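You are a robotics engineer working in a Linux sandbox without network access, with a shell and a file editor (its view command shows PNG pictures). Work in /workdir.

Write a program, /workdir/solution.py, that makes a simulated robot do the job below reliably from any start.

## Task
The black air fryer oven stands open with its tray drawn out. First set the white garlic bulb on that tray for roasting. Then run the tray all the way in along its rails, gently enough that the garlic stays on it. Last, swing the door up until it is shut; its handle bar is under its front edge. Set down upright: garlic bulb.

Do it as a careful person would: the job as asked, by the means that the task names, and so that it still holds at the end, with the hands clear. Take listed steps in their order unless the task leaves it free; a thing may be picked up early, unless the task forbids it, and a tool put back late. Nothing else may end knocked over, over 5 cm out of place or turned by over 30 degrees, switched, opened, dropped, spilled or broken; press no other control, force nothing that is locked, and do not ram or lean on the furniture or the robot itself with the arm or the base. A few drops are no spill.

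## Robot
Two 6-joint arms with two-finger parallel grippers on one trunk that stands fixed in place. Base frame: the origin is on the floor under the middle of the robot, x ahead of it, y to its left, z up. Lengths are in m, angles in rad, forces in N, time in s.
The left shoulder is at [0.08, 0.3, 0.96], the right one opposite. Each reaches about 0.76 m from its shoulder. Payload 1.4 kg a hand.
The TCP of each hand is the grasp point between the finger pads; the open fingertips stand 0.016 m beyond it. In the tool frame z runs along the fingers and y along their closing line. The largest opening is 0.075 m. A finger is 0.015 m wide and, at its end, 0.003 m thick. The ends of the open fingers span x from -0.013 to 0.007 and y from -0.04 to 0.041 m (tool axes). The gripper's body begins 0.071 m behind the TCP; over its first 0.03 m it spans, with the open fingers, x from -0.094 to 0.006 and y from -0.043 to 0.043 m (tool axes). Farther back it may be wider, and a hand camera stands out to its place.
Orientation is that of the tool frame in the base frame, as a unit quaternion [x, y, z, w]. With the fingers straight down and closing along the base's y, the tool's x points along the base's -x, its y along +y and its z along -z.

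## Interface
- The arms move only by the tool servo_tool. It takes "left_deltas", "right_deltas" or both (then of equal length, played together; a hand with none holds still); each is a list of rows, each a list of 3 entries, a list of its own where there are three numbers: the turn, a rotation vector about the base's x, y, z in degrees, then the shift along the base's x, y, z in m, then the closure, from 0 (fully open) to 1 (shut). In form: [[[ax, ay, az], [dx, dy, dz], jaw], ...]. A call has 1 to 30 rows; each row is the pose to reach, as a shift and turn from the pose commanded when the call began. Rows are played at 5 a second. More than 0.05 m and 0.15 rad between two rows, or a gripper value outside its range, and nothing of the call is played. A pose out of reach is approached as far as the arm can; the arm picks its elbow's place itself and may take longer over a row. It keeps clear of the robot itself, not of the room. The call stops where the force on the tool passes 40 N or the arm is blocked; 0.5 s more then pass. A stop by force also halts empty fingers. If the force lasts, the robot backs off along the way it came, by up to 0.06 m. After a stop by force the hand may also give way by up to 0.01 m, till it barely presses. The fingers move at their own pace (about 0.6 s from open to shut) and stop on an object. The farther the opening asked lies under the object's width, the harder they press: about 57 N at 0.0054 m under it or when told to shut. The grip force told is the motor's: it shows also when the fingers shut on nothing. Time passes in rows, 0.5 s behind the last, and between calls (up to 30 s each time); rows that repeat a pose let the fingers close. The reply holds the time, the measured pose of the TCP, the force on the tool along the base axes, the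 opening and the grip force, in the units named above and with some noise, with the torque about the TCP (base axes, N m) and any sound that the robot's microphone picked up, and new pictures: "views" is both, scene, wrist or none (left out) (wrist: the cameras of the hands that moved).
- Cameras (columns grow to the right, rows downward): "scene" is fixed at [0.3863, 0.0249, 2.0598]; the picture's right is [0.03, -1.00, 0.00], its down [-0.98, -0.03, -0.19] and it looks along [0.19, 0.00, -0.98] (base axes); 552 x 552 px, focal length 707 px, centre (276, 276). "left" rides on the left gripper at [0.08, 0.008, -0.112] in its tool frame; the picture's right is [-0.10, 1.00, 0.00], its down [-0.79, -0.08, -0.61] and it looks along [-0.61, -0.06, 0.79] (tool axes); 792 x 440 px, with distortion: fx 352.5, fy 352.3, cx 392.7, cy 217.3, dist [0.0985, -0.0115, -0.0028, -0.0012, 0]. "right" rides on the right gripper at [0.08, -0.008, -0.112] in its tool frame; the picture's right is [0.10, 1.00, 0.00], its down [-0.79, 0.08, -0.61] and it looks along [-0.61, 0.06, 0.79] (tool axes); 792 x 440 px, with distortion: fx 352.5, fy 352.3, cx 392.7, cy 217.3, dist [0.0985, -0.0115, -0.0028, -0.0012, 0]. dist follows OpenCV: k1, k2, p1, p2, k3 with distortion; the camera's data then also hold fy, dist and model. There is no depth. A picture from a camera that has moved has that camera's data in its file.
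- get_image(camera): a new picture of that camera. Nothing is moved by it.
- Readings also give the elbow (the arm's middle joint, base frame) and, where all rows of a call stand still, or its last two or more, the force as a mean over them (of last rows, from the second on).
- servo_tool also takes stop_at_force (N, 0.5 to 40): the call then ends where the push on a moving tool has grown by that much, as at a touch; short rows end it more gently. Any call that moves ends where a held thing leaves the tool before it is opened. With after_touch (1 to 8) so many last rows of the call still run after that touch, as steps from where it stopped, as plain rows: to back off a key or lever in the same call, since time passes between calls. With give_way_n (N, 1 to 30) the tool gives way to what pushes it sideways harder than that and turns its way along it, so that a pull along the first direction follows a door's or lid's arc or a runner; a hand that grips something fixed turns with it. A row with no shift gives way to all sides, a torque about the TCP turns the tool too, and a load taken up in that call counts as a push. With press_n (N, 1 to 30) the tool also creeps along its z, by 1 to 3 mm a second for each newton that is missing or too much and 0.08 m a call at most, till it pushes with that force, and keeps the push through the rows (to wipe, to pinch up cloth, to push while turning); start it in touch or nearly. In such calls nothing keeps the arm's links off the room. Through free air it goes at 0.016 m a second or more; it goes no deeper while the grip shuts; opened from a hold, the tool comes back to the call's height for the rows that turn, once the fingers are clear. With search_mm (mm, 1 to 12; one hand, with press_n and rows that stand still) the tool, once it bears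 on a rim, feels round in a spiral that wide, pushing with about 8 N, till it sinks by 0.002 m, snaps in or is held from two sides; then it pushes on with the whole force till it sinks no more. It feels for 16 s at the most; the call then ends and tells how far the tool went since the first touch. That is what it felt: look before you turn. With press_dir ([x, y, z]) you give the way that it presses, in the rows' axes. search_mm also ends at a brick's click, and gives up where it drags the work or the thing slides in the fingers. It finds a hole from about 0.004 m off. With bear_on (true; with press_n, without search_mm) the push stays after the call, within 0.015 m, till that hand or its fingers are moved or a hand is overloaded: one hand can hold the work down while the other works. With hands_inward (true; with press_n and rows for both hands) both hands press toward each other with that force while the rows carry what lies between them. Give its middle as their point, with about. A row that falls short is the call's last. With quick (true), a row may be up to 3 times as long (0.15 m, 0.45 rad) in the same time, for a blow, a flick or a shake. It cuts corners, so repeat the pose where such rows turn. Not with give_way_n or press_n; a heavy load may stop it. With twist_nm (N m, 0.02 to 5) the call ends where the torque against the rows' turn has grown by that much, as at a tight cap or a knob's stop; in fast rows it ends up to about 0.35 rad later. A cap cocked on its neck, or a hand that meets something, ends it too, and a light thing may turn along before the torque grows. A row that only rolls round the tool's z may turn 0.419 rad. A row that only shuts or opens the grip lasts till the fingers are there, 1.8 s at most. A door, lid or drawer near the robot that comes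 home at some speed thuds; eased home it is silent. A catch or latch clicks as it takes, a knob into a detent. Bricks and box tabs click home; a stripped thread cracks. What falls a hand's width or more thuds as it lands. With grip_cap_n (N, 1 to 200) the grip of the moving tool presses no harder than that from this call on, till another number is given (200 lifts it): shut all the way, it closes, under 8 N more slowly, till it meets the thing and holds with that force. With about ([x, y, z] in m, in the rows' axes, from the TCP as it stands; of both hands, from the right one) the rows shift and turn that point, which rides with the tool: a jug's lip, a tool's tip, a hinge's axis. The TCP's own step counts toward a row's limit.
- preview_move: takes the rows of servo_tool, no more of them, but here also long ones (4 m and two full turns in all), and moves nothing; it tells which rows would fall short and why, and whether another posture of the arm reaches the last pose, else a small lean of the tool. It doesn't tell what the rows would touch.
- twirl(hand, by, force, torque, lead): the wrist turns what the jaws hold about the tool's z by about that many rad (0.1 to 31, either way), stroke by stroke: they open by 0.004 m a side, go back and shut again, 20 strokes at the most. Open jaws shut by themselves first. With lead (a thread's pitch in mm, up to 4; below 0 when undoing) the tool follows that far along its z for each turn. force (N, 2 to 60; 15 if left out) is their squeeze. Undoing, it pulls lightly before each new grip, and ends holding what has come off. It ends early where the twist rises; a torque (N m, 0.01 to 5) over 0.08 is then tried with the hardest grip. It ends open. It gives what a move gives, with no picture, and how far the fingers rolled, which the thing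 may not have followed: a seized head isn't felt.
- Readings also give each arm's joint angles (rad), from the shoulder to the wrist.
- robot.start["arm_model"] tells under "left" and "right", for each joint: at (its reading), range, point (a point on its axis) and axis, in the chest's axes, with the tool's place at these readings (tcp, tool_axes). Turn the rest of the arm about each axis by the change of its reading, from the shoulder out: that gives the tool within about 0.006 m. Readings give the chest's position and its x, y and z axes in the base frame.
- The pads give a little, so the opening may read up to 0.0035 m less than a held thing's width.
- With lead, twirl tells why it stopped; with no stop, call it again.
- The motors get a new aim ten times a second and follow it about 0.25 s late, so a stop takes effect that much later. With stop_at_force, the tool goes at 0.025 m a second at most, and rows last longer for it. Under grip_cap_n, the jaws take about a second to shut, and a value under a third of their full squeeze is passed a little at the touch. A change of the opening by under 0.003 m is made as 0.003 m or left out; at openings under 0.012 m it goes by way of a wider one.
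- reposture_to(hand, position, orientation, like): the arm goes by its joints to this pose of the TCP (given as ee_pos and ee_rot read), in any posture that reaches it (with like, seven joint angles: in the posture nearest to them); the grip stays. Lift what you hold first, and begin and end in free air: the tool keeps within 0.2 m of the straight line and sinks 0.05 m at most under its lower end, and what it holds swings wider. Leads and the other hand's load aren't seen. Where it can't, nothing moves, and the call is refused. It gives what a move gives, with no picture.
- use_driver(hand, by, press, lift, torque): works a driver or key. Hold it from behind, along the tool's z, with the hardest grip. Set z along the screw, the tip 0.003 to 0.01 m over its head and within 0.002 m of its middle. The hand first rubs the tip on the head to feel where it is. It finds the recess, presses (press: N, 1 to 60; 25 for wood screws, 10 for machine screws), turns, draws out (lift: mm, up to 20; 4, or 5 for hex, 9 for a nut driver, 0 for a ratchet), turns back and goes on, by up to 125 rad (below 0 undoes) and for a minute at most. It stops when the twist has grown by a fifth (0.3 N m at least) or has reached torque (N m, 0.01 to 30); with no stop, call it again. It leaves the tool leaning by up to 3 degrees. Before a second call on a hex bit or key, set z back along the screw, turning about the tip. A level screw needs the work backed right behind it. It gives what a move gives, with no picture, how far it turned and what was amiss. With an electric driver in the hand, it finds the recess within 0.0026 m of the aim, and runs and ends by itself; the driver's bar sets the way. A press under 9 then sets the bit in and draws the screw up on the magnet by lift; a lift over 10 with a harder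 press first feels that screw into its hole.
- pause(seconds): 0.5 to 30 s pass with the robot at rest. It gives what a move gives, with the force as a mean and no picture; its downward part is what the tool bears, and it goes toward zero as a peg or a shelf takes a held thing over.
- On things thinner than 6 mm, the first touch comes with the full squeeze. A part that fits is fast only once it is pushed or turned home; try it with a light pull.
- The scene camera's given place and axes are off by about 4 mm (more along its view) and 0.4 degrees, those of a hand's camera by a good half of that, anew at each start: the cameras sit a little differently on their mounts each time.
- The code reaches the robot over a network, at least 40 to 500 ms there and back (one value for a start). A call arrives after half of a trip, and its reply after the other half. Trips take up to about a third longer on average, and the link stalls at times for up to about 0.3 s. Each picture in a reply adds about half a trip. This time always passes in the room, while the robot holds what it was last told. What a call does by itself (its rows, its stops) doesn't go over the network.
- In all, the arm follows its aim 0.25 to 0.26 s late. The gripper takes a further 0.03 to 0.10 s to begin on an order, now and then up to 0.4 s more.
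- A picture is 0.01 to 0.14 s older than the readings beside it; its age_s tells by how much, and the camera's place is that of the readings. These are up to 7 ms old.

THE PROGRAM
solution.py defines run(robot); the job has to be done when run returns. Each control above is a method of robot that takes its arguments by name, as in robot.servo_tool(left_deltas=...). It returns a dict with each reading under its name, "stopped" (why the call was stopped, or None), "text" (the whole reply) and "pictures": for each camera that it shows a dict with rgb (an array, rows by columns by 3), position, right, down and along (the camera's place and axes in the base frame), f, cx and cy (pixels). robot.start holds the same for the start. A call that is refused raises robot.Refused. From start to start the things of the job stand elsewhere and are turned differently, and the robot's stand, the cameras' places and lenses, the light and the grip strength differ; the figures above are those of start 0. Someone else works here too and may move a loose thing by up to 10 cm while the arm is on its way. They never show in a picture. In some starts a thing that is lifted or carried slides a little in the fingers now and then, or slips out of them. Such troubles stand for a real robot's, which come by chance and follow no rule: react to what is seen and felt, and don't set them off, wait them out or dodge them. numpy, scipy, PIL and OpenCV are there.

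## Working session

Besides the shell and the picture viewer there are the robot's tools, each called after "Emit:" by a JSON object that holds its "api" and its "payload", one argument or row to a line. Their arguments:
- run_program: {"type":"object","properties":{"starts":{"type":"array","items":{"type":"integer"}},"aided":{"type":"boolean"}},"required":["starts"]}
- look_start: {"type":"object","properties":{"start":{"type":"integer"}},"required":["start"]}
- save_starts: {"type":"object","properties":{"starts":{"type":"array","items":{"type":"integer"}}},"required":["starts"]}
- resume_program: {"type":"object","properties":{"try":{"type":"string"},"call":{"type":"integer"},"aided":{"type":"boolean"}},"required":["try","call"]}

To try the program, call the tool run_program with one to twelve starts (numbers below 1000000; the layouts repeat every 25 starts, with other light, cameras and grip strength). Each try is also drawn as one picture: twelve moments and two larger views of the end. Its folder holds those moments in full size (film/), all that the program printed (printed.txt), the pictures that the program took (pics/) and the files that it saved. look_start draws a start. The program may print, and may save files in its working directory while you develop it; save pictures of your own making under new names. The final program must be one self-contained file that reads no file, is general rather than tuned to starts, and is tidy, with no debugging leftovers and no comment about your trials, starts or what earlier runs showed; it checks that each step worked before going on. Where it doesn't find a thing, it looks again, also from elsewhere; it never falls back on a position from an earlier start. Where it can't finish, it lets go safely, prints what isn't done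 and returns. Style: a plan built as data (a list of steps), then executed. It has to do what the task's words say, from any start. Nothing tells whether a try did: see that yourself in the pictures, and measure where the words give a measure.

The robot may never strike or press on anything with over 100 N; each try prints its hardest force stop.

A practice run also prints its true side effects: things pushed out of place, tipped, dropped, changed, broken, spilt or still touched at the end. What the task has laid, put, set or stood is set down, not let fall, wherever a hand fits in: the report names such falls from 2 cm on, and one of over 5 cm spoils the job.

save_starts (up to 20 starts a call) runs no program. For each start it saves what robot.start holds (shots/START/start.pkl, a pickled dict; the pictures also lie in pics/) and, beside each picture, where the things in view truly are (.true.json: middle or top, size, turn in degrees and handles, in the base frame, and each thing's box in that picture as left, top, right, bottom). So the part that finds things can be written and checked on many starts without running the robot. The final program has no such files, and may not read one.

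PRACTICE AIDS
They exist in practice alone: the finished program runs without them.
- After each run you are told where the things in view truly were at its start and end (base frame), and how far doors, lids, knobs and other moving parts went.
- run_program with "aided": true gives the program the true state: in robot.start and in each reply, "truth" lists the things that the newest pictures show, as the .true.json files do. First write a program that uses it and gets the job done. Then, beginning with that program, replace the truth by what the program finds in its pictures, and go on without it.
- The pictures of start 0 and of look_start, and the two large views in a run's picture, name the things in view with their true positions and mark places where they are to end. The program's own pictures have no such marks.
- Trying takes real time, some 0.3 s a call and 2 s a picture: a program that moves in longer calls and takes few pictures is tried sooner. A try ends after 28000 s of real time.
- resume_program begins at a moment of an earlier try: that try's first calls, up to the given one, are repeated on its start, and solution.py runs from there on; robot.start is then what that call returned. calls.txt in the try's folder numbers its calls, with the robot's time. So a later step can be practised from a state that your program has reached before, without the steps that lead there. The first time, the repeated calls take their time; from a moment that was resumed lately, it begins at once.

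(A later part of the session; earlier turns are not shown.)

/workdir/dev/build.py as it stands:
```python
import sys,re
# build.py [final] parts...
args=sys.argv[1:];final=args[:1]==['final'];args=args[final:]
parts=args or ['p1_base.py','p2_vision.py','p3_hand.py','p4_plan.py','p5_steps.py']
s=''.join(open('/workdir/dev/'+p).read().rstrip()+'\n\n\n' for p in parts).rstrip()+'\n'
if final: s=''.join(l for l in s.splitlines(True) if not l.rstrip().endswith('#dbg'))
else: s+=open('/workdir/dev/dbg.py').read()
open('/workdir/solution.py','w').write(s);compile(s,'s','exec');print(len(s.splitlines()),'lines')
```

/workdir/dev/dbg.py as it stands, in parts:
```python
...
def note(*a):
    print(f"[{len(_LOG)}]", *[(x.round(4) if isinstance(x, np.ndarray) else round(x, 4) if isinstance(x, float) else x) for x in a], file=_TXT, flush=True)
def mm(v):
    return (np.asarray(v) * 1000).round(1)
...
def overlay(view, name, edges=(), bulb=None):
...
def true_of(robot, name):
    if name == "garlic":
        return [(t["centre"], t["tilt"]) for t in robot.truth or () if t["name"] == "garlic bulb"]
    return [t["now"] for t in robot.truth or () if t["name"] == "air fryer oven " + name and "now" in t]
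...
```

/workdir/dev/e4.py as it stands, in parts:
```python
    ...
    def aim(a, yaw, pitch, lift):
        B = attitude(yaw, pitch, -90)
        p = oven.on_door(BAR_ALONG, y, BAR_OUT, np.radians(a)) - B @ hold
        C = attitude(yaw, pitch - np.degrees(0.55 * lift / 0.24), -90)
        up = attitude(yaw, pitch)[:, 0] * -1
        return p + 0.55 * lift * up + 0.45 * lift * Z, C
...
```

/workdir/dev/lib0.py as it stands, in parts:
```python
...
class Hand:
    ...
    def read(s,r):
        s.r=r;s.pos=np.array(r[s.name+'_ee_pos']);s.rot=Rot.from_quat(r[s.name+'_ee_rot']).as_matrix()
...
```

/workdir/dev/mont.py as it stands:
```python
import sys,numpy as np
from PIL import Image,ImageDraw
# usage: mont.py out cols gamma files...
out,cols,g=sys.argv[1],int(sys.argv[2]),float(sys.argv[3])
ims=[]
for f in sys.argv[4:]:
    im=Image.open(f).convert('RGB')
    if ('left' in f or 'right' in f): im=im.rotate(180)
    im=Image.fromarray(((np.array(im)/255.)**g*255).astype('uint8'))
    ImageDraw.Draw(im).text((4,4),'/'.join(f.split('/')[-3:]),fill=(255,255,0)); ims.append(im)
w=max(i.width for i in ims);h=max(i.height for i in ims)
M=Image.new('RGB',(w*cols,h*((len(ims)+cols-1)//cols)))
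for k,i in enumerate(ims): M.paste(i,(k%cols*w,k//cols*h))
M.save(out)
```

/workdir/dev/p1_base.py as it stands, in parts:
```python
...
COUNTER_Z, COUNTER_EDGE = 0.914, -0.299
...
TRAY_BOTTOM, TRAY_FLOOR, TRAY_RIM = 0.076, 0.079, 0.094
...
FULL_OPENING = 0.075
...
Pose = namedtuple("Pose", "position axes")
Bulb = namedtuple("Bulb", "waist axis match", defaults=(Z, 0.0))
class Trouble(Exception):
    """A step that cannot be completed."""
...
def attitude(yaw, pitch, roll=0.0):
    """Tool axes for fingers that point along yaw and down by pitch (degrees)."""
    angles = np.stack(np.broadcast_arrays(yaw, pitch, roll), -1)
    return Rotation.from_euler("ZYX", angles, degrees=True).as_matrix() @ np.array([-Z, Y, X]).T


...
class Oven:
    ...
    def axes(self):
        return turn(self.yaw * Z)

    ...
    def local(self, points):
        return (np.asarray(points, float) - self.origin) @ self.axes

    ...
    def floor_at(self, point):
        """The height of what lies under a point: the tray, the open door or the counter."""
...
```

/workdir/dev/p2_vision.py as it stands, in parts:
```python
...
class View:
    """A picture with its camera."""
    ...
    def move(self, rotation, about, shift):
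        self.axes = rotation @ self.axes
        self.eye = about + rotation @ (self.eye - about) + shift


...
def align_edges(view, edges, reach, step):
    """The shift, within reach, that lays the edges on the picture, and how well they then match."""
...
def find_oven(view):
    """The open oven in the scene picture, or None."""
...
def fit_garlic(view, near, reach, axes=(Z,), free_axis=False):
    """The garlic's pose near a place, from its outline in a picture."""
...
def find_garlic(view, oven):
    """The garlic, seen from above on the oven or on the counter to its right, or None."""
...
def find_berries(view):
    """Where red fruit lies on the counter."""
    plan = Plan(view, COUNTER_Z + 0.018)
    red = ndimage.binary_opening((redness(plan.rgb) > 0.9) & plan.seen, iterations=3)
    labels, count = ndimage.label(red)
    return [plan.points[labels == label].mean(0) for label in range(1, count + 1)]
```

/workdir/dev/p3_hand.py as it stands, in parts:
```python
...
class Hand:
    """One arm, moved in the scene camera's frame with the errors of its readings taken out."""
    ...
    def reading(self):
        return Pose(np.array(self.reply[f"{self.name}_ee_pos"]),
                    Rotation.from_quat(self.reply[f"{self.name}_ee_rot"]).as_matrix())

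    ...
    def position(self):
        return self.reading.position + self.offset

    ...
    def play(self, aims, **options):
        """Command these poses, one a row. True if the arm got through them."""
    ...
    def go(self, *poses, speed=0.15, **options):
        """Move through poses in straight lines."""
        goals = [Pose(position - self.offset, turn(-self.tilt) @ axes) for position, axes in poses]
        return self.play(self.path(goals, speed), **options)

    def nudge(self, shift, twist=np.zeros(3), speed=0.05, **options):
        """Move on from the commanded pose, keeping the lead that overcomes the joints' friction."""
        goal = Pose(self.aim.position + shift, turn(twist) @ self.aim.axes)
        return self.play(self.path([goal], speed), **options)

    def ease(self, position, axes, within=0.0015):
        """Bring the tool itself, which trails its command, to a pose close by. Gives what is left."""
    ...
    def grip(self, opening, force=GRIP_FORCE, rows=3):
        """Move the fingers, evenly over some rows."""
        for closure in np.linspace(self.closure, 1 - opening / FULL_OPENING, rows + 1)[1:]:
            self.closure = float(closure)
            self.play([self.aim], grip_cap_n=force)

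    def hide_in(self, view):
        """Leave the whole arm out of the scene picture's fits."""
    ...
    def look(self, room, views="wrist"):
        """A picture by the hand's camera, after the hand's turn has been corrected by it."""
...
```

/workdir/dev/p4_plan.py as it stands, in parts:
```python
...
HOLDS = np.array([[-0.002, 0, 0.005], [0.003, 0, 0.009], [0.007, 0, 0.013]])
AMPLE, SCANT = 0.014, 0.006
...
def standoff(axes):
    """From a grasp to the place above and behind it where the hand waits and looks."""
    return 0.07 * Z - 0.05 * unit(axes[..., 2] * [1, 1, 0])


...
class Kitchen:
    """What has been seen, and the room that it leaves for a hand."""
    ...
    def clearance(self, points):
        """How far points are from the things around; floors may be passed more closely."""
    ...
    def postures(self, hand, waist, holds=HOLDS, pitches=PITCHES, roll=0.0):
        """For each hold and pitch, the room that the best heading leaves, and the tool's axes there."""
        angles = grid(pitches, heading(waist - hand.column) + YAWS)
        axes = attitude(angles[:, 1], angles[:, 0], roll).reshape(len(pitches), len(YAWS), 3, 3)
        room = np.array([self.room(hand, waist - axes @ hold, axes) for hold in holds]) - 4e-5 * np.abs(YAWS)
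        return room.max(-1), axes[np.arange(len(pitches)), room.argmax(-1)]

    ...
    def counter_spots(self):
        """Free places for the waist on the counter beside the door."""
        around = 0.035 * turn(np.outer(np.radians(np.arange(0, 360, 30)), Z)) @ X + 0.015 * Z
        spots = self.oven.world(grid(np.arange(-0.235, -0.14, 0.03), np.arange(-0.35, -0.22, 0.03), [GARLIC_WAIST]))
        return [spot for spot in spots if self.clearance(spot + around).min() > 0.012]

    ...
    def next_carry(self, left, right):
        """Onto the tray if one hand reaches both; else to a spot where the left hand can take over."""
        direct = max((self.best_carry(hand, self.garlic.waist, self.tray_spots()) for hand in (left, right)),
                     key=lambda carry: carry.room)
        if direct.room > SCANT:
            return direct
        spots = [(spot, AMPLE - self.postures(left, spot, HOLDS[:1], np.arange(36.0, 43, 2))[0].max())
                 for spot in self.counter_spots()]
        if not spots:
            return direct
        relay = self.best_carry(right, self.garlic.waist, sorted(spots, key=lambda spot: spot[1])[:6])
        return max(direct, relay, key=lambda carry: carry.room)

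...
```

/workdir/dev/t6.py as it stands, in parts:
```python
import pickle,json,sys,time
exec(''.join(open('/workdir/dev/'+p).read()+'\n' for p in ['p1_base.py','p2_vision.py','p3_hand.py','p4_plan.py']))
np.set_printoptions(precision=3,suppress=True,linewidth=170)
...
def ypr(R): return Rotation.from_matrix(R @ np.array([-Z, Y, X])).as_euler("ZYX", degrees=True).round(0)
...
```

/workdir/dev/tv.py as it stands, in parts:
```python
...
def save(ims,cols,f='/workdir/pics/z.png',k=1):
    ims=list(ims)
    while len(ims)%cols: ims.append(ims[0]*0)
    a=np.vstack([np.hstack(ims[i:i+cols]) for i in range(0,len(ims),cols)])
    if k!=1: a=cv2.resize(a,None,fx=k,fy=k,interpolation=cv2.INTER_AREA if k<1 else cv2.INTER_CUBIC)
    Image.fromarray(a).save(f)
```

```bash
cd /workdir/dev && python3 - <<'E'
p='p4_plan.py';s=open(p).read()
s=s.replace("""        spots = [(spot, AMPLE - self.postures(left, spot, HOLDS[:1], np.arange(36.0, 43, 2))[0].max())
                 for spot in self.counter_spots()]
""","""        spots = [(spot, price + AMPLE - self.postures(left, spot, HOLDS[:1], np.arange(38.0, 43, 2))[0].max())
                 for spot, price in self.counter_spots()]
""")
s=s.replace('''"""Free places for the waist on the counter beside the door."""''','''"""Free places for the waist on the counter beside the door, dearer toward the counter's edge."""''')
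s=s.replace("""np.arange(-0.235, -0.14, 0.03), np.arange(-0.35, -0.22, 0.03)""","""np.arange(-0.23, -0.14, 0.02), np.arange(-0.33, -0.24, 0.02)""")
s=s.replace("return [spot for spot in spots if self.clearance(spot + around).min() > 0.012]","return [(spot, 0.03 * (-0.15 - self.oven.local(spot)[0]))\n                for spot in spots if self.clearance(spot + around).min() > 0.012]")
open(p,'w').write(s)
E
cat > p5_steps.py <<'E'
# ---------------------------------------------------------------- the job

GOOD_OUTLINE, GOOD_EDGES = 0.36, 0.4
FINGERTIP = 0.016 * Z


def require(condition, complaint):
    if not condition:
        raise Trouble(complaint)


class Job:
    def __init__(self, robot):
        self.robot = robot
        self.left, self.right = Hand(robot, "left"), Hand(robot, "right")
        self.kitchen = Kitchen()
        self.loaded = False

    @property
    def oven(self):
        return self.kitchen.oven

    # ---- moving and looking

    def travel(self, hand, goal, margin=0.03, held=None, speed=0.2):
        way = self.kitchen.way(hand, Pose(hand.position, hand.axes), goal, margin, held)
        return hand.go(*way, goal, speed=speed)

    def rest(self, hand):
        goal = Pose(np.array([0.33, 0.93 * hand.column[1], 1.03]), attitude(0, 45))
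        if np.linalg.norm(hand.position - goal.position) > 0.04:
            self.travel(hand, goal, 0.02) if self.kitchen.garlic else hand.go(goal)

    def scene(self):
        self.right.play([self.right.aim], views="scene")
        view = View(self.right.reply["pictures"]["scene"])
        for hand in (self.left, self.right):
            hand.hide_in(view)
        return view

    def sight(self, hand, edges, reach, name=""):
        """Correct where the hand is taken to be by edges of the oven."""
        view = hand.look(self.oven.axes)
        shift, match = align_edges(view, edges(view.eye), (reach,) * 3, reach / 8)
        view.move(np.eye(3), view.eye, -shift); overlay(view, name, edges(view.eye))  #dbg
        note(name, 'tilt', np.degrees(hand.tilt).round(1), 'off', mm(hand.offset - shift), 'shift', mm(shift), match)  #dbg
        require(match > GOOD_EDGES, "the oven's edges are not where they were expected")
        hand.offset = hand.offset - shift

    def survey(self):
        for hand in (self.left, self.right):
            self.rest(hand)
        view = self.scene()
        self.kitchen.oven = self.oven or find_oven(view)
        require(self.oven, "the oven is not in sight")
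        garlic = find_garlic(view, self.oven)
        overlay(view, 'survey', (), garlic); note('survey', garlic and (mm(self.oven.local(garlic.waist)), garlic.match), true_of(self.robot, 'garlic'))  #dbg
        require(garlic, "the garlic is not in sight")
        self.kitchen.garlic, self.kitchen.berries = garlic, find_berries(view)

    # ---- the garlic

    def pick(self, carry):
        hand, garlic = carry.hand, self.kitchen.garlic
        grasp = garlic.waist - carry.axes @ carry.hold
        require(self.travel(hand, Pose(grasp + standoff(carry.axes), carry.axes)), "the way to the garlic is blocked")
        for reach, next_part in ((0.028, 0.45), (0.01, 0.0), (0.008, 0.0)):
            view = hand.look(self.oven.axes)
            seen = fit_garlic(view, garlic.waist, reach)
            miss = seen.waist - garlic.waist
            overlay(view, 'pick', (), seen); note('pick', hand.name, 'tilt', np.degrees(hand.tilt).round(1), 'miss', mm(miss), 'off', mm(hand.offset - miss), seen.match, ypr(hand.axes), true_of(self.robot, 'garlic'))  #dbg
            require(seen.match > GOOD_OUTLINE and np.linalg.norm(miss) < 1.3 * reach, "the garlic is not where it was")
            hand.offset = hand.offset - miss
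            hand.ease(grasp + next_part * standoff(carry.axes), carry.axes, 0.0015 + 0.01 * next_part)
        note('grasp', mm((garlic.waist - hand.position) @ hand.axes))  #dbg
        hand.grip(0, rows=1)
        require(0.034 < hand.opening < 0.06, "the fingers missed the garlic")

    def in_hand(self, hand, expected):
        """How the garlic lies in the hand, in tool axes."""
        view = hand.look(self.oven.axes)
        seen = fit_garlic(view, hand.position + hand.axes @ expected.waist, 0.012, [hand.axes @ expected.axis], True)
        held = Bulb((seen.waist - hand.position) @ hand.axes, seen.axis @ hand.axes, seen.match)
        overlay(view, 'held', (), seen); note('held', mm(held.waist), 'axis', seen.axis.round(2), held.match, hand.opening, true_of(self.robot, 'garlic'))  #dbg
        return held

    def set_down(self, carry):
        hand = carry.hand
        held = Bulb(carry.hold, Z @ carry.axes)
        _, goal = self.kitchen.set_down(hand, held, carry.spots)
        lifted = Pose(hand.position + 0.3 * standoff(hand.axes), hand.axes)
        above = Pose(goal.position + 0.3 * standoff(goal.axes), goal.axes)
        way = self.kitchen.way(hand, lifted, above, 0.018, held)
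        require(hand.go(lifted, *way, above, speed=0.12) and hand.opening > 0.03, "the garlic slipped from the fingers")
        self.in_hand(hand, held)
        hand.ease(goal.position + 0.008 * Z, goal.axes, 0.004)
        for step in (0.012, 0.004, 0.004, 0.004, 0.004, 0.004):
            height = hand.position[2]
            hand.nudge(-step * Z, speed=0.03, views='scene')
            note('down', mm(hand.position - goal.position), mm(hand.aim.position - hand.reading.position), true_of(self.robot, 'garlic'))  #dbg
            if height - hand.position[2] < 0.001:
                break
        hand.nudge((hand.reading.position - hand.aim.position) * [0, 0, 0.7])
        hand.grip(FULL_OPENING)
        self.kitchen.garlic = Bulb(goal.position + goal.axes @ held.waist)
        hand.go((hand.position + 0.7 * standoff(hand.axes), hand.axes), speed=0.08)
        view = hand.look(self.oven.axes)
        seen = fit_garlic(view, self.kitchen.garlic.waist, 0.02, free_axis=True)
        overlay(view, 'left', (), seen); note('put', mm(seen.waist - self.kitchen.garlic.waist), seen.axis.round(2), seen.match, true_of(self.robot, 'garlic'))  #dbg

    def move_garlic(self):
        self.survey()
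        if self.oven.floor_at(self.kitchen.garlic.waist) > COUNTER_Z + TRAY_BOTTOM:
            self.loaded = True
            return
        carry = self.kitchen.next_carry(self.left, self.right)
        note('carry', carry.hand.name, carry.room, ypr(carry.axes), mm(carry.hold))  #dbg
        try:
            self.pick(carry)
            self.set_down(carry)
        except Trouble:
            carry.hand.look(self.oven.axes, 'both'); note('trouble', true_of(self.robot, 'garlic'))  #dbg
            carry.hand.grip(FULL_OPENING, rows=1)
            carry.hand.nudge(0.5 * standoff(carry.hand.axes), speed=0.1)
            raise


def run(robot):
    job = Job(robot)
    for _ in range(7):
        try:
            job.move_garlic()
        except Trouble as trouble:
            print(trouble)
            note('TROUBLE', trouble)  #dbg
        if job.loaded:
            break
E
python3 t6.py | cut -c1-170 | sed -n '1,5p;12p;20,22p'; python3 build.py
```

```text
 0 | r 13 [46. 42.] h5 -> 13 [-0.19 -0.27] [21. 42.] | l 13 [-19.  34.] h5 -> 13 [-0.068  0.05 ] [-7. 34.] 8.4s
 1 | r 13 [ 5. 42.] h5 -> 13 [-0.19 -0.27] [21. 42.] | l 13 [-19.  34.] h5 -> 13 [-0.068  0.05 ] [-7. 34.] 8.4s
 2 | r 10 [13. 42.] h5 -> 10 [-0.23 -0.27] [17. 42.] | l 12 [-25.  36.] h5 -> 13 [-0.083  0.05 ] [-12.  36.] 7.9s
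 3 | r 10 [17. 42.] h5 -> 10 [-0.23 -0.27] [17. 42.] | l 12 [-25.  36.] h5 -> 13 [-0.083  0.05 ] [-12.  36.] 7.8s
 4 | l 11 [-36.  30.] h5 -> 12 [-0.068  0.   ] [-17.  32.] 3.7s
11 | r 6 [16. 34.] h13 -> 11 [-0.096 -0.1  ] [41. 32.] 3.8s
19 | r -3 [ 8. 30.] h13 -> 13 [-0.19 -0.27] [21. 30.] | l 13 [-19.  34.] h5 -> 13 [-0.068  0.05 ] [-7. 34.] 8.8s
20 | l 13 [-41.  34.] h5 -> 13 [-0.068  0.05 ] [-7. 34.] 4.4s
21 | r 6 [12. 26.] h13 -> 11 [-0.096 -0.1  ] [42. 26.] 4.4s
899 lines
```

Emit:
{"api": "run_program", "payload": {
  "starts": [0,13,19],
  "aided": true
}}

```text
start 0: the program ran to its end; ended at 136 s after 67 calls; force stops 0; side effects: none; picture: runs/009_start0/film.png
truly, at the start (base frame, m): garlic bulb middle [0.638, -0.131, 0.943], turned 160.0 degrees; air fryer oven tray top [0.745, 0.17, 0.993], turned -90.0 degrees; air fryer oven tray middle [0.745, 0.17, 0.993], slid to 0.17 (shut 0.0, open 0.17); air fryer oven door middle [0.642, 0.17, 0.948], turned to 81.8 degrees (shut 0.0, open 88.0); fruit tartlet middle [0.53, 0.4, 0.933]; hulled strawberry middle [0.625, -0.208, 0.932], turned -180.0 degrees; snack tray middle [0.585, 0.43, 0.925], turned -176.0 degrees; fruit tartlet middle [0.55, 0.5, 0.933]; fruit tartlet middle [0.6, 0.43, 0.933]; fruit tartlet middle [0.63, 0.351, 0.932]; fruit tartlet middle [0.63, 0.51, 0.933]; can drawer middle [0.744, -0.11, 0.746], slid to 0.0 (shut 0.0, open 0.432)
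truly, at the end (base frame, m): garlic bulb middle [0.693, 0.16, 1.023], turned 166.0 degrees; air fryer oven tray top [0.745, 0.17, 0.993], turned -90.0 degrees; air fryer oven tray middle [0.745, 0.17, 0.993], slid to 0.1695 (shut 0.0, open 0.17); air fryer oven door middle [0.642, 0.17, 0.948], turned to 81.8 degrees (shut 0.0, open 88.0); fruit tartlet middle [0.53, 0.4, 0.933]; snack tray middle [0.585, 0.43, 0.925], turned -176.0 degrees; hulled strawberry middle [0.625, -0.208, 0.932], turned -180.0 degrees; fruit tartlet middle [0.63, 0.351, 0.932]; fruit tartlet middle [0.6, 0.43, 0.933]; fruit tartlet middle [0.55, 0.5, 0.933]; fruit tartlet middle [0.63, 0.51, 0.933]
truly, parts that move: air fryer oven tray slides from 0 (shut) to 170 (open) mm: 170 at the start, 169.5 to 170 on the way, 169.5 at the end; air fryer oven door turns from 0 (shut) to 88 (open) degrees: 81.8 at the start, 81.8 to 81.8 on the way, 81.8 at the end; can drawer slides from 0 (shut) to 432 (open) mm: 0 at the start, 0 to 0 on the way, 0 at the end; air fryer oven dial turns from 0 (shut) to 270 (open) degrees: 0 at the start, 0 to 0 on the way, 0 at the end
the garlic is not where it was

start 13: the program ran to its end; ended at 45 s after 25 calls; force stops 0; side effects: none; picture: runs/009_start13/film.png
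truly, at the start (base frame, m): garlic bulb middle [0.528, -0.202, 0.943], turned 167.0 degrees; air fryer oven tray top [0.695, 0.02, 0.993], turned -90.0 degrees; air fryer oven tray middle [0.695, 0.02, 0.993], slid to 0.17 (shut 0.0, open 0.17); air fryer oven door middle [0.592, 0.02, 0.948], turned to 81.8 degrees (shut 0.0, open 88.0); fruit tartlet middle [0.48, 0.25, 0.933]; fruit tartlet middle [0.5, 0.35, 0.933]; snack tray middle [0.535, 0.28, 0.925], turned -176.0 degrees; hulled strawberry middle [0.496, -0.43, 0.932], turned -180.0 degrees; fruit tartlet middle [0.55, 0.28, 0.933]; fruit tartlet middle [0.58, 0.36, 0.933]; fruit tartlet middle [0.58, 0.201, 0.932]; can drawer middle [0.694, -0.26, 0.746], slid to 0.0 (shut 0.0, open 0.432); utensil top drawer middle [0.694, 0.277, 0.743], slid to 0.0 (shut 0.0, open 0.432)
truly, at the end (base frame, m): garlic bulb middle [0.628, -0.033, 1.023], turned 149.0 degrees; air fryer oven tray top [0.695, 0.02, 0.993], turned -90.0 degrees; air fryer oven tray middle [0.695, 0.02, 0.993], slid to 0.17 (shut 0.0, open 0.17); air fryer oven door middle [0.592, 0.02, 0.948], turned to 81.8 degrees (shut 0.0, open 88.0); fruit tartlet middle [0.48, 0.25, 0.933]; fruit tartlet middle [0.5, 0.35, 0.933]; snack tray middle [0.535, 0.28, 0.925], turned -176.0 degrees; fruit tartlet middle [0.55, 0.28, 0.933]; hulled strawberry middle [0.496, -0.43, 0.932], turned -180.0 degrees; fruit tartlet middle [0.58, 0.201, 0.932]; fruit tartlet middle [0.58, 0.36, 0.933]
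truly, parts that move: air fryer oven tray slides from 0 (shut) to 170 (open) mm: 170 at the start, 170 to 170 on the way, 170 at the end; air fryer oven door turns from 0 (shut) to 88 (open) degrees: 81.8 at the start, 81.8 to 81.8 on the way, 81.8 at the end; can drawer slides from 0 (shut) to 432 (open) mm: 0 at the start, 0 to 0 on the way, 0 at the end; utensil top drawer slides from 0 (shut) to 432 (open) mm: 0 at the start, 0 to 0 on the way, 0 at the end; air fryer oven dial turns from 0 (shut) to 270 (open) degrees: 0 at the start, 0 to 0 on the way, 0 at the end

start 19: the program ran to its end; ended at 134 s after 60 calls; force stops 0; side effects: garlic tipped; garlic bulb was let fall 4 cm into its place; picture: runs/009_start19/film.png
truly, at the start (base frame, m): garlic bulb middle [0.745, -0.131, 0.943], turned -63.0 degrees; air fryer oven tray top [0.745, 0.17, 0.993], turned -90.0 degrees; air fryer oven tray middle [0.745, 0.17, 0.993], slid to 0.17 (shut 0.0, open 0.17); air fryer oven door middle [0.642, 0.17, 0.948], turned to 81.8 degrees (shut 0.0, open 88.0); fruit tartlet middle [0.53, 0.4, 0.933]; hulled strawberry middle [0.625, -0.198, 0.932], turned -180.0 degrees; snack tray middle [0.585, 0.43, 0.925], turned -176.0 degrees; fruit tartlet middle [0.55, 0.5, 0.933]; fruit tartlet middle [0.6, 0.43, 0.933]; fruit tartlet middle [0.63, 0.351, 0.932]; fruit tartlet middle [0.63, 0.51, 0.933]; can drawer middle [0.744, -0.11, 0.746], slid to 0.0 (shut 0.0, open 0.432)
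truly, at the end (base frame, m): garlic bulb middle [0.775, -0.109, 0.931], turned -64.0 degrees; air fryer oven tray top [0.745, 0.17, 0.993], turned -90.0 degrees; air fryer oven tray middle [0.745, 0.17, 0.993], slid to 0.17 (shut 0.0, open 0.17); air fryer oven door middle [0.642, 0.17, 0.948], turned to 81.8 degrees (shut 0.0, open 88.0); fruit tartlet middle [0.53, 0.4, 0.933]; can drawer middle [0.744, -0.11, 0.746], slid to 0.0 (shut 0.0, open 0.432); snack tray middle [0.585, 0.43, 0.925], turned -176.0 degrees; fruit tartlet middle [0.63, 0.351, 0.932]; fruit tartlet middle [0.6, 0.43, 0.933]; fruit tartlet middle [0.55, 0.5, 0.933]; fruit tartlet middle [0.63, 0.51, 0.933]; air fryer oven middle [0.925, 0.17, 1.109], turned -90.0 degrees; air fryer oven cord middle [1.131, -0.078, 0.962]
truly, parts that move: air fryer oven tray slides from 0 (shut) to 170 (open) mm: 170 at the start, 170 to 170 on the way, 170 at the end; air fryer oven door turns from 0 (shut) to 88 (open) degrees: 81.8 at the start, 81.8 to 81.8 on the way, 81.8 at the end; can drawer slides from 0 (shut) to 432 (open) mm: 0 at the start, 0 to 0 on the way, 0 at the end
the garlic slipped from the fingers
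the garlic is not where it was
the garlic is not where it was
the garlic is not where it was
the garlic is not where it was
the garlic is not where it was
the garlic is not where it was
```

```bash
cd /workdir/runs && grep -v '^    c' 009_start0/notes.txt | cut -c1-200; echo; cut -c1-330 009_start19/notes.txt | head -75; python3 ../dev/mont.py /tmp/m.png 3 1 $(ls 009_start19/ov_*.jpg | sed -n '2,10p'); python3 -c "
from PIL import Image
im=Image.open('/tmp/m.png');im.resize((im.width*2//3,im.height*2//3)).save('/tmp/m.png')"
```

```text
[4] survey (array([-133.8, -300.6,   21. ]), np.float64(0.6923929792615601)) [([0.638, -0.131, 0.943], 0)]
[4] carry right 0.0121 [45.5 42.  -0. ] [-2.  0.  5.]
[6] pick right tilt [ 0.3 -1.   0.1] miss [-1.7 11.5 -3.1] off [  1.7 -11.5   3.1] 0.5556 [44.3 40.7 -1.1] [([0.638, -0.131, 0.943], 0)]
[8] pick right tilt [ 0.4 -0.9  0.1] miss [0.1 0.6 1.2] off [  1.6 -12.1   1.9] 0.5412 [46.6 42.4  0.7] [([0.638, -0.131, 0.943], 0)]
[13] pick right tilt [-0.6 -0.8  1.2] miss [-0.9 -0.6  0.7] off [  2.5 -11.5   1.2] 0.5353 [45.6 42.7 -1.1] [([0.638, -0.131, 0.943], 0)]
[16] grasp [-1.5 -0.8  5.8]
[19] held [0.2 0.2 4.5] axis [0.24 0.09 0.97] 0.4813 0.0441 [([0.543, -0.125, 0.954], 2)]
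[22] down [4.1 2.1 5.6] [ 1.4  0.6 -6.8] [([0.563, -0.116, 0.948], 0)]
[23] down [3.9 2.3 0.6] [ 1.6  0.4 -5.8] [([0.563, -0.116, 0.943], 0)]
[24] down [5.8 2.9 0.3] [-0.3 -0.2 -9.5] [([0.565, -0.115, 0.943], 1)]
[30] put [ 2.6  1.6 -0.4] [ 0.02 -0.    1.  ] 0.6282 [([0.565, -0.115, 0.943], 0)]
[32] survey (array([-207.3, -284.8,   21. ]), np.float64(0.6843437136925862)) [([0.565, -0.115, 0.943], 0)]
[32] carry left 0.0127 [-39.8  34.   -0. ] [-2.  0.  5.]
[34] pick left tilt [2.3 2.3 1.5] miss [-7.3  3.3 13.1] off [  7.3  -3.3 -13.1] 0.525 [-37.4  36.6   0.4] [([0.565, -0.115, 0.943], 0)]
[36] pick left tilt [2.2 2.2 1.6] miss [ 1.6 -0.8  0.3] off [  5.6  -2.5 -13.4] 0.4291 [-39.8  34.    0. ] [([0.565, -0.115, 0.943], 0)]
[40] pick left tilt [ 0.3  2.6 -1.1] miss [2.3 1.3 1.4] off [  3.3  -3.8 -14.9] 0.3356 [-43.7  33.   -2. ] [([0.565, -0.115, 0.943], 0)]
[41] trouble [([0.565, -0.115, 0.943], 0)]
[43] TROUBLE the garlic is not where it was
[45] survey (array([-207.2, -284.8,   21. ]), np.float64(0.6848435571061908)) [([0.565, -0.115, 0.943], 0)]
[45] carry left 0.0127 [-39.8  34.    0. ] [-2.  0.  5.]
[47] pick left tilt [2.1 2.5 1.9] miss [-2.4  1.6  0.6] off [  8.   -4.1 -14. ] 0.4489 [-38.7  33.4  -0.1] [([0.565, -0.115, 0.943], 0)]
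[50] pick left tilt [2.  2.2 2. ] miss [ 1.9 -1.3  0.1] off [  6.1  -2.9 -14.1] 0.4465 [-39.8  33.1   0.2] [([0.565, -0.115, 0.943], 0)]
[53] pick left tilt [2.1 2.3 1.8] miss [ 1.8 -0.5  0.1] off [  4.3  -2.4 -14.3] 0.3866 [-40.1  34.    0.1] [([0.565, -0.115, 0.943], 0)]
[54] grasp [-2.   0.9  4.4]
[57] held [-9.9 -3.9 19.5] axis [0.11 0.1  0.99] 0.2162 0.0441 [([0.67, 0.165, 1.044], 5)]
[59] down [ 5.9 -0.3  1.8] [-2.8  1.2 -5.5] [([0.693, 0.162, 1.024], 5)]
[60] down [ 6.7 -0.2  1.6] [-3.6  1.1 -9.3] [([0.694, 0.162, 1.024], 5)]
[66] put [-0.1  0.2  0.9] [ 0.09 -0.03  1.  ] 0.5633 [([0.693, 0.16, 1.023], 0)]
[68] survey (array([-79.9,  -8.1, 100. ]), np.float64(0.6954172275529812)) [([0.693, 0.16, 1.023], 0)]

    c1 l t2.2 n7 d[ 24.4 -20.5 144.7] j0.00 -> [ 328.6  279.6 1029. ] F[-0.1, 0.7, -1.0] w0.0751 g0.1  
    c2 r t4.2 n7 d[-68.   20.8 145.4] j0.00 -> [ 328.9 -280.3 1028.2] F[5.0, -1.2, 4.6] w0.0751 g0.0  
    c3 r t5.0 n1 d[0. 0. 0.] j0.00 -> [ 328.9 -279.5 1028.7] F[0.7, -0.3, 1.6] w0.0751 g0.0  
[4] survey (array([ -29.6, -300.7,   21. ]), np.float64(0.6582256314106383)) [([0.745, -0.131, 0.943], 0)]
[4] carry right 0.0013 [ 8.3 32.   0. ] [ 7.  0. 13.]
    c4 r t14.3 n18 d[346.2 142.  -12.2] j0.00 -> [ 676.1 -141.1 1024.8] F[-8.4, -1.4, -2.6] w0.0751 g0.0  
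    c5 r t15.1 n1 d[0. 0. 0.] j0.00 -> [ 676.1 -141.1 1024.8] F[-8.2, -3.2, -3.5] w0.0751 g0.0  
[6] pick right tilt [0.6 3.1 0.4] miss [ 5.5  3.  14.2] off [ -5.5  -3.  -14.2] 0.5958 [ 8.9 34.1  1.3] [([0.745, -0.131, 0.943], 0)]
    c6 r t16.9 n5 d[ 32.8  11.1 -31.3] j0.00 -> [ 708.5 -128.   993.1] F[-14.4, -3.9, -3.9] w0.0751 g0.1  
    c7 r t17.7 n1 d[0. 0. 0.] j0.00 -> [ 709.3 -127.7  993.5] F[-9.1, -2.2, -2.2] w0.0751 g0.0  
[8] pick right tilt [ 0.5  2.7 -0.8] miss [1.6 0.5 0.9] off [ -7.1  -3.5 -15.1] 0.5739 [ 7.7 32.   0.4] [([0.745, -0.131, 0.943], 0)]
    c8 r t19.3 n4 d[ 23.4   1.5 -30.6] j0.00 -> [ 731.4 -124.   961.4] F[-13.8, -3.7, -2.7] w0.0751 g0.1  
    c9 r t20.1 n1 d[ 1.3 -2.2  1.5] j0.00 -> [ 733.2 -123.7  967. ] F[-1.4, 0.2, 0.0] w0.0751 g0.0  
    c10 r t21.0 n1 d[-0.5 -2.5 -4.1] j0.00 -> [ 732.6 -127.5  958.7] F[-0.7, 0.0, 0.2] w0.0751 g0.1  
    c11 r t21.8 n1 d[0.1 1.3 4.2] j0.00 -> [ 733.4 -126.9  953.8] F[-8.8, -2.3, -2.0] w0.0751 g0.1  
    c12 r t22.6 n1 d[0. 0. 0.] j0.00 -> [ 733.4 -127.2  953.6] F[-4.6, -0.9, -1.2] w0.0751 g0.0  
[13] pick right tilt [0.5 2.9 2. ] miss [7.2 0.3 2.2] off [-14.2  -3.9 -17.3] 0.3757 [11.3 33.   0.1] [([0.745, -0.131, 0.943], 0)]
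    c13 r t23.8 n2 d[ 6.5  1.3 11.5] j0.00 -> [ 734.  -129.2  953.8] F[-0.8, -0.3, -1.3] w0.0751 g0.0  
[14] grasp [-6.3  2.1 12.3]
    c14 r t26.2 n1 d[0. 0. 0.] j1.00 -> [ 735.7 -128.4  965.7] F[0.4, -0.2, 0.8] w0.0429 g17.8  
    c15 r t29.2 n12 d[-168.    26.9   32.3] j1.00 -> [ 684.5 -121.2 1003.1] F[8.1, 1.3, 2.8] w0.0078 g0.1 stopped in row 6 (right hand): the held thing left the tool; the commanded pose is now the measured one ['stopped in row 6 (right hand): the held thing left the tool; the commanded pose is now the measured one']
    c16 r t30.0 n1 d[0. 0. 0.] j1.00 -> [ 682.5 -122.2  996.5] F[4.8, 1.6, 2.3] w0.0 g0.0  
[17] trouble [([0.775, -0.109, 0.931], 123)]
    c17 r t31.5 n1 d[0. 0. 0.] j0.00 -> [ 680.9 -122.8  991.6] F[1.6, -0.3, 0.3] w0.0751 g0.0  
    c18 r t32.7 n3 d[-24.5  -5.   35. ] j0.00 -> [ 660.2 -127.7 1022.4] F[7.6, 2.2, 1.9] w0.0751 g0.1  
[19] TROUBLE the garlic slipped from the fingers
    c19 r t36.9 n18 d[-315.7 -149.     9.2] j0.00 -> [ 345.3 -277.1 1039.6] F[2.2, 1.5, 2.8] w0.0751 g0.1  
    c20 r t37.7 n1 d[0. 0. 0.] j0.00 -> [ 345.3 -277.2 1039.6] F[1.9, 1.5, 1.4] w0.0751 g0.1  
[21] survey (array([  -3.3, -281.7,   21. ]), np.float64(0.7097023492855388)) [([0.775, -0.109, 0.931], 123)]
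[21] carry right -0.0082 [15.2 28.  -0. ] [ 7.  0. 13.]
    c21 r t45.6 n18 d[373.  154.  -12.7] j0.00 -> [ 714.2 -124.1 1024.6] F[-16.2, -5.0, -5.0] w0.0751 g0.1  
    c22 r t46.4 n1 d[0. 0. 0.] j0.00 -> [ 716.1 -123.3 1029.4] F[-11.1, -3.1, -3.8] w0.0751 g0.0  
[23] pick right tilt [0.4 3.1 0.7] miss [-15.   -1.8   4.7] off [  0.7  -2.1 -22. ] 0.3068 [14.  28.3  0.1] [([0.775, -0.109, 0.931], 123)]
    c23 r t47.4 n1 d[0. 0. 0.] j0.00 -> [ 716.1 -123.2 1029.6] F[-9.0, -2.4, -3.1] w0.0751 g0.0  
[24] trouble [([0.775, -0.109, 0.931], 123)]
    c24 r t48.3 n1 d[0. 0. 0.] j0.00 -> [ 716.1 -123.2 1029.6] F[-8.7, -3.2, -1.9] w0.0751 g0.1  
    c25 r t49.5 n3 d[-24.3  -6.1  35. ] j0.00 -> [ 694.  -129.6 1051.6] F[10.6, 2.4, 3.4] w0.0751 g0.1  
[26] TROUBLE the garlic is not where it was
    c26 r t53.7 n18 d[-348.8 -148.   -22.3] j0.00 -> [ 344.4 -274.3 1039. ] F[0.2, 0.1, -1.4] w0.0751 g0.0  
    c27 r t54.5 n1 d[0. 0. 0.] j0.00 -> [ 344.1 -274.4 1038.7] F[1.5, 0.1, 0.9] w0.0751 g0.0  
[28] survey (array([  -3.3, -281.7,   21. ]), np.float64(0.709525616371634)) [([0.775, -0.109, 0.931], 123)]
[28] carry right -0.0082 [15.2 28.   0. ] [ 7.  0. 13.]
    c28 r t62.5 n18 d[373.  154.  -12.7] j0.00 -> [ 712.5 -125.2 1026.9] F[-15.1, -5.2, -5.1] w0.0751 g0.1  
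    c29 r t63.3 n1 d[0. 0. 0.] j0.00 -> [ 713.5 -124.9 1032.4] F[-12.7, -4.2, -5.2] w0.0751 g0.0  
[30] pick right tilt [0.5 3.1 0.9] miss [-16.9  -2.4   4.6] off [  2.6  -1.5 -21.9] 0.3201 [15.  28.7 -0.1] [([0.775, -0.109, 0.931], 123)]
    c30 r t64.3 n1 d[0. 0. 0.] j0.00 -> [ 713.5 -124.9 1032.4] F[-12.7, -3.8, -3.5] w0.0751 g0.0  
[31] trouble [([0.775, -0.109, 0.931], 123)]
    c31 r t65.2 n1 d[0. 0. 0.] j0.00 -> [ 713.5 -124.9 1032.5] F[-11.8, -3.9, -3.9] w0.0751 g0.1  
    c32 r t66.4 n3 d[-24.2  -6.4  35. ] j0.00 -> [ 692.  -129.2 1054.5] F[9.2, 2.6, 3.1] w0.0751 g0.1  
[33] TROUBLE the garlic is not where it was
    c33 r t70.6 n18 d[-348.9 -147.6  -22.3] j0.00 -> [ 341.7 -276.5 1038.3] F[-1.2, 1.1, -0.6] w0.0751 g0.1  
    c34 r t71.4 n1 d[0. 0. 0.] j0.00 -> [ 341.7 -276.5 1038.3] F[-0.4, 0.2, 0.1] w0.0751 g0.1  
[35] survey (array([  -3.3, -281.7,   21. ]), np.float64(0.7094960442881254)) [([0.775, -0.109, 0.931], 123)]
[35] carry right -0.0082 [15.2 28.   0. ] [ 7.  0. 13.]
    c35 r t79.4 n18 d[373.  154.  -12.7] j0.00 -> [ 709.6 -125.3 1026.8] F[-13.7, -4.1, -4.9] w0.0751 g0.1  
    c36 r t80.2 n1 d[0. 0. 0.] j0.00 -> [ 710.6 -125.  1031.4] F[-9.8, -1.7, -2.1] w0.0751 g0.1  
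[37] pick right tilt [0.4 3.2 0.8] miss [-16.5  -2.2   4.3] off [  2.3  -1.7 -21.6] 0.3184 [14.9 28.6 -0.3] [([0.775, -0.109, 0.931], 123)]
    c37 r t81.2 n1 d[0. 0. 0.] j0.00 -> [ 710.6 -124.9 1031.5] F[-9.7, -2.7, -3.5] w0.0751 g0.1  
[38] trouble [([0.775, -0.109, 0.931], 123)]
    c38 r t82.2 n1 d[0. 0. 0.] j0.00 -> [ 710.7 -124.9 1031.5] F[-9.2, -2.4, -2.8] w0.0751 g0.0  
    c39 r t83.4 n3 d[-24.2  -6.4  35. ] j0.00 -> [ 691.1 -130.5 1051.7] F[5.5, 1.5, 0.9] w0.0751 g0.2  
[40] TROUBLE the garlic is not where it was
    c40 r t87.6 n18 d[-348.9 -147.7  -22.3] j0.00 -> [ 344.6 -275.6 1036.3] F[1.8, 1.6, 1.1] w0.0751 g0.1  
    c41 r t88.4 n1 d[0. 0. 0.] j0.00 -> [ 344.6 -275.6 1036.3] F[1.9, 1.1, 1.9] w0.0751 g0.0  
[42] survey (array([  -3.3, -281.7,   21. ]), np.float64(0.7098194562256768)) [([0.775, -0.109, 0.931], 123)]
[42] carry right -0.0082 [15.2 28.  -0. ] [ 7.  0. 13.]
    c42 r t96.4 n18 d[373.  154.1 -12.7] j0.00 -> [ 712.7 -123.6 1025.1] F[-14.5, -4.9, -5.4] w0.0751 g0.0  
    c43 r t97.2 n1 d[0. 0. 0.] j0.00 -> [ 713.6 -123.1 1030.4] F[-12.6, -3.1, -3.8] w0.0751 g0.0  
[44] pick right tilt [0.5 3.2 0.8] miss [-15.7  -1.8   4.7] off [  1.5  -2.  -22. ] 0.3004 [14.6 28.7  0. ] [([0.775, -0.109, 0.931], 123)]
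    c44 r t98.2 n1 d[0. 0. 0.] j0.00 -> [ 713.6 -123.  1030.4] F[-12.1, -3.8, -4.1] w0.0751 g0.1  
[45] trouble [([0.775, -0.109, 0.931], 123)]
    c45 r t99.1 n1 d[0. 0. 0.] j0.00 -> [ 713.6 -123.  1030.5] F[-11.0, -3.2, -3.4] w0.0751 g0.1  
    c46 r t100.3 n3 d[-24.2  -6.3  35. ] j0.00 -> [ 691.7 -129.4 1050.6] F[14.8, 3.1, 6.0] w0.0751 g0.1  
[47] TROUBLE the garlic is not where it was
    c47 r t104.5 n18 d[-348.8 -147.7  -22.3] j0.00 -> [ 341.2 -276.2 1039.4] F[1.2, 0.9, 1.9] w0.0751 g0.0  
```

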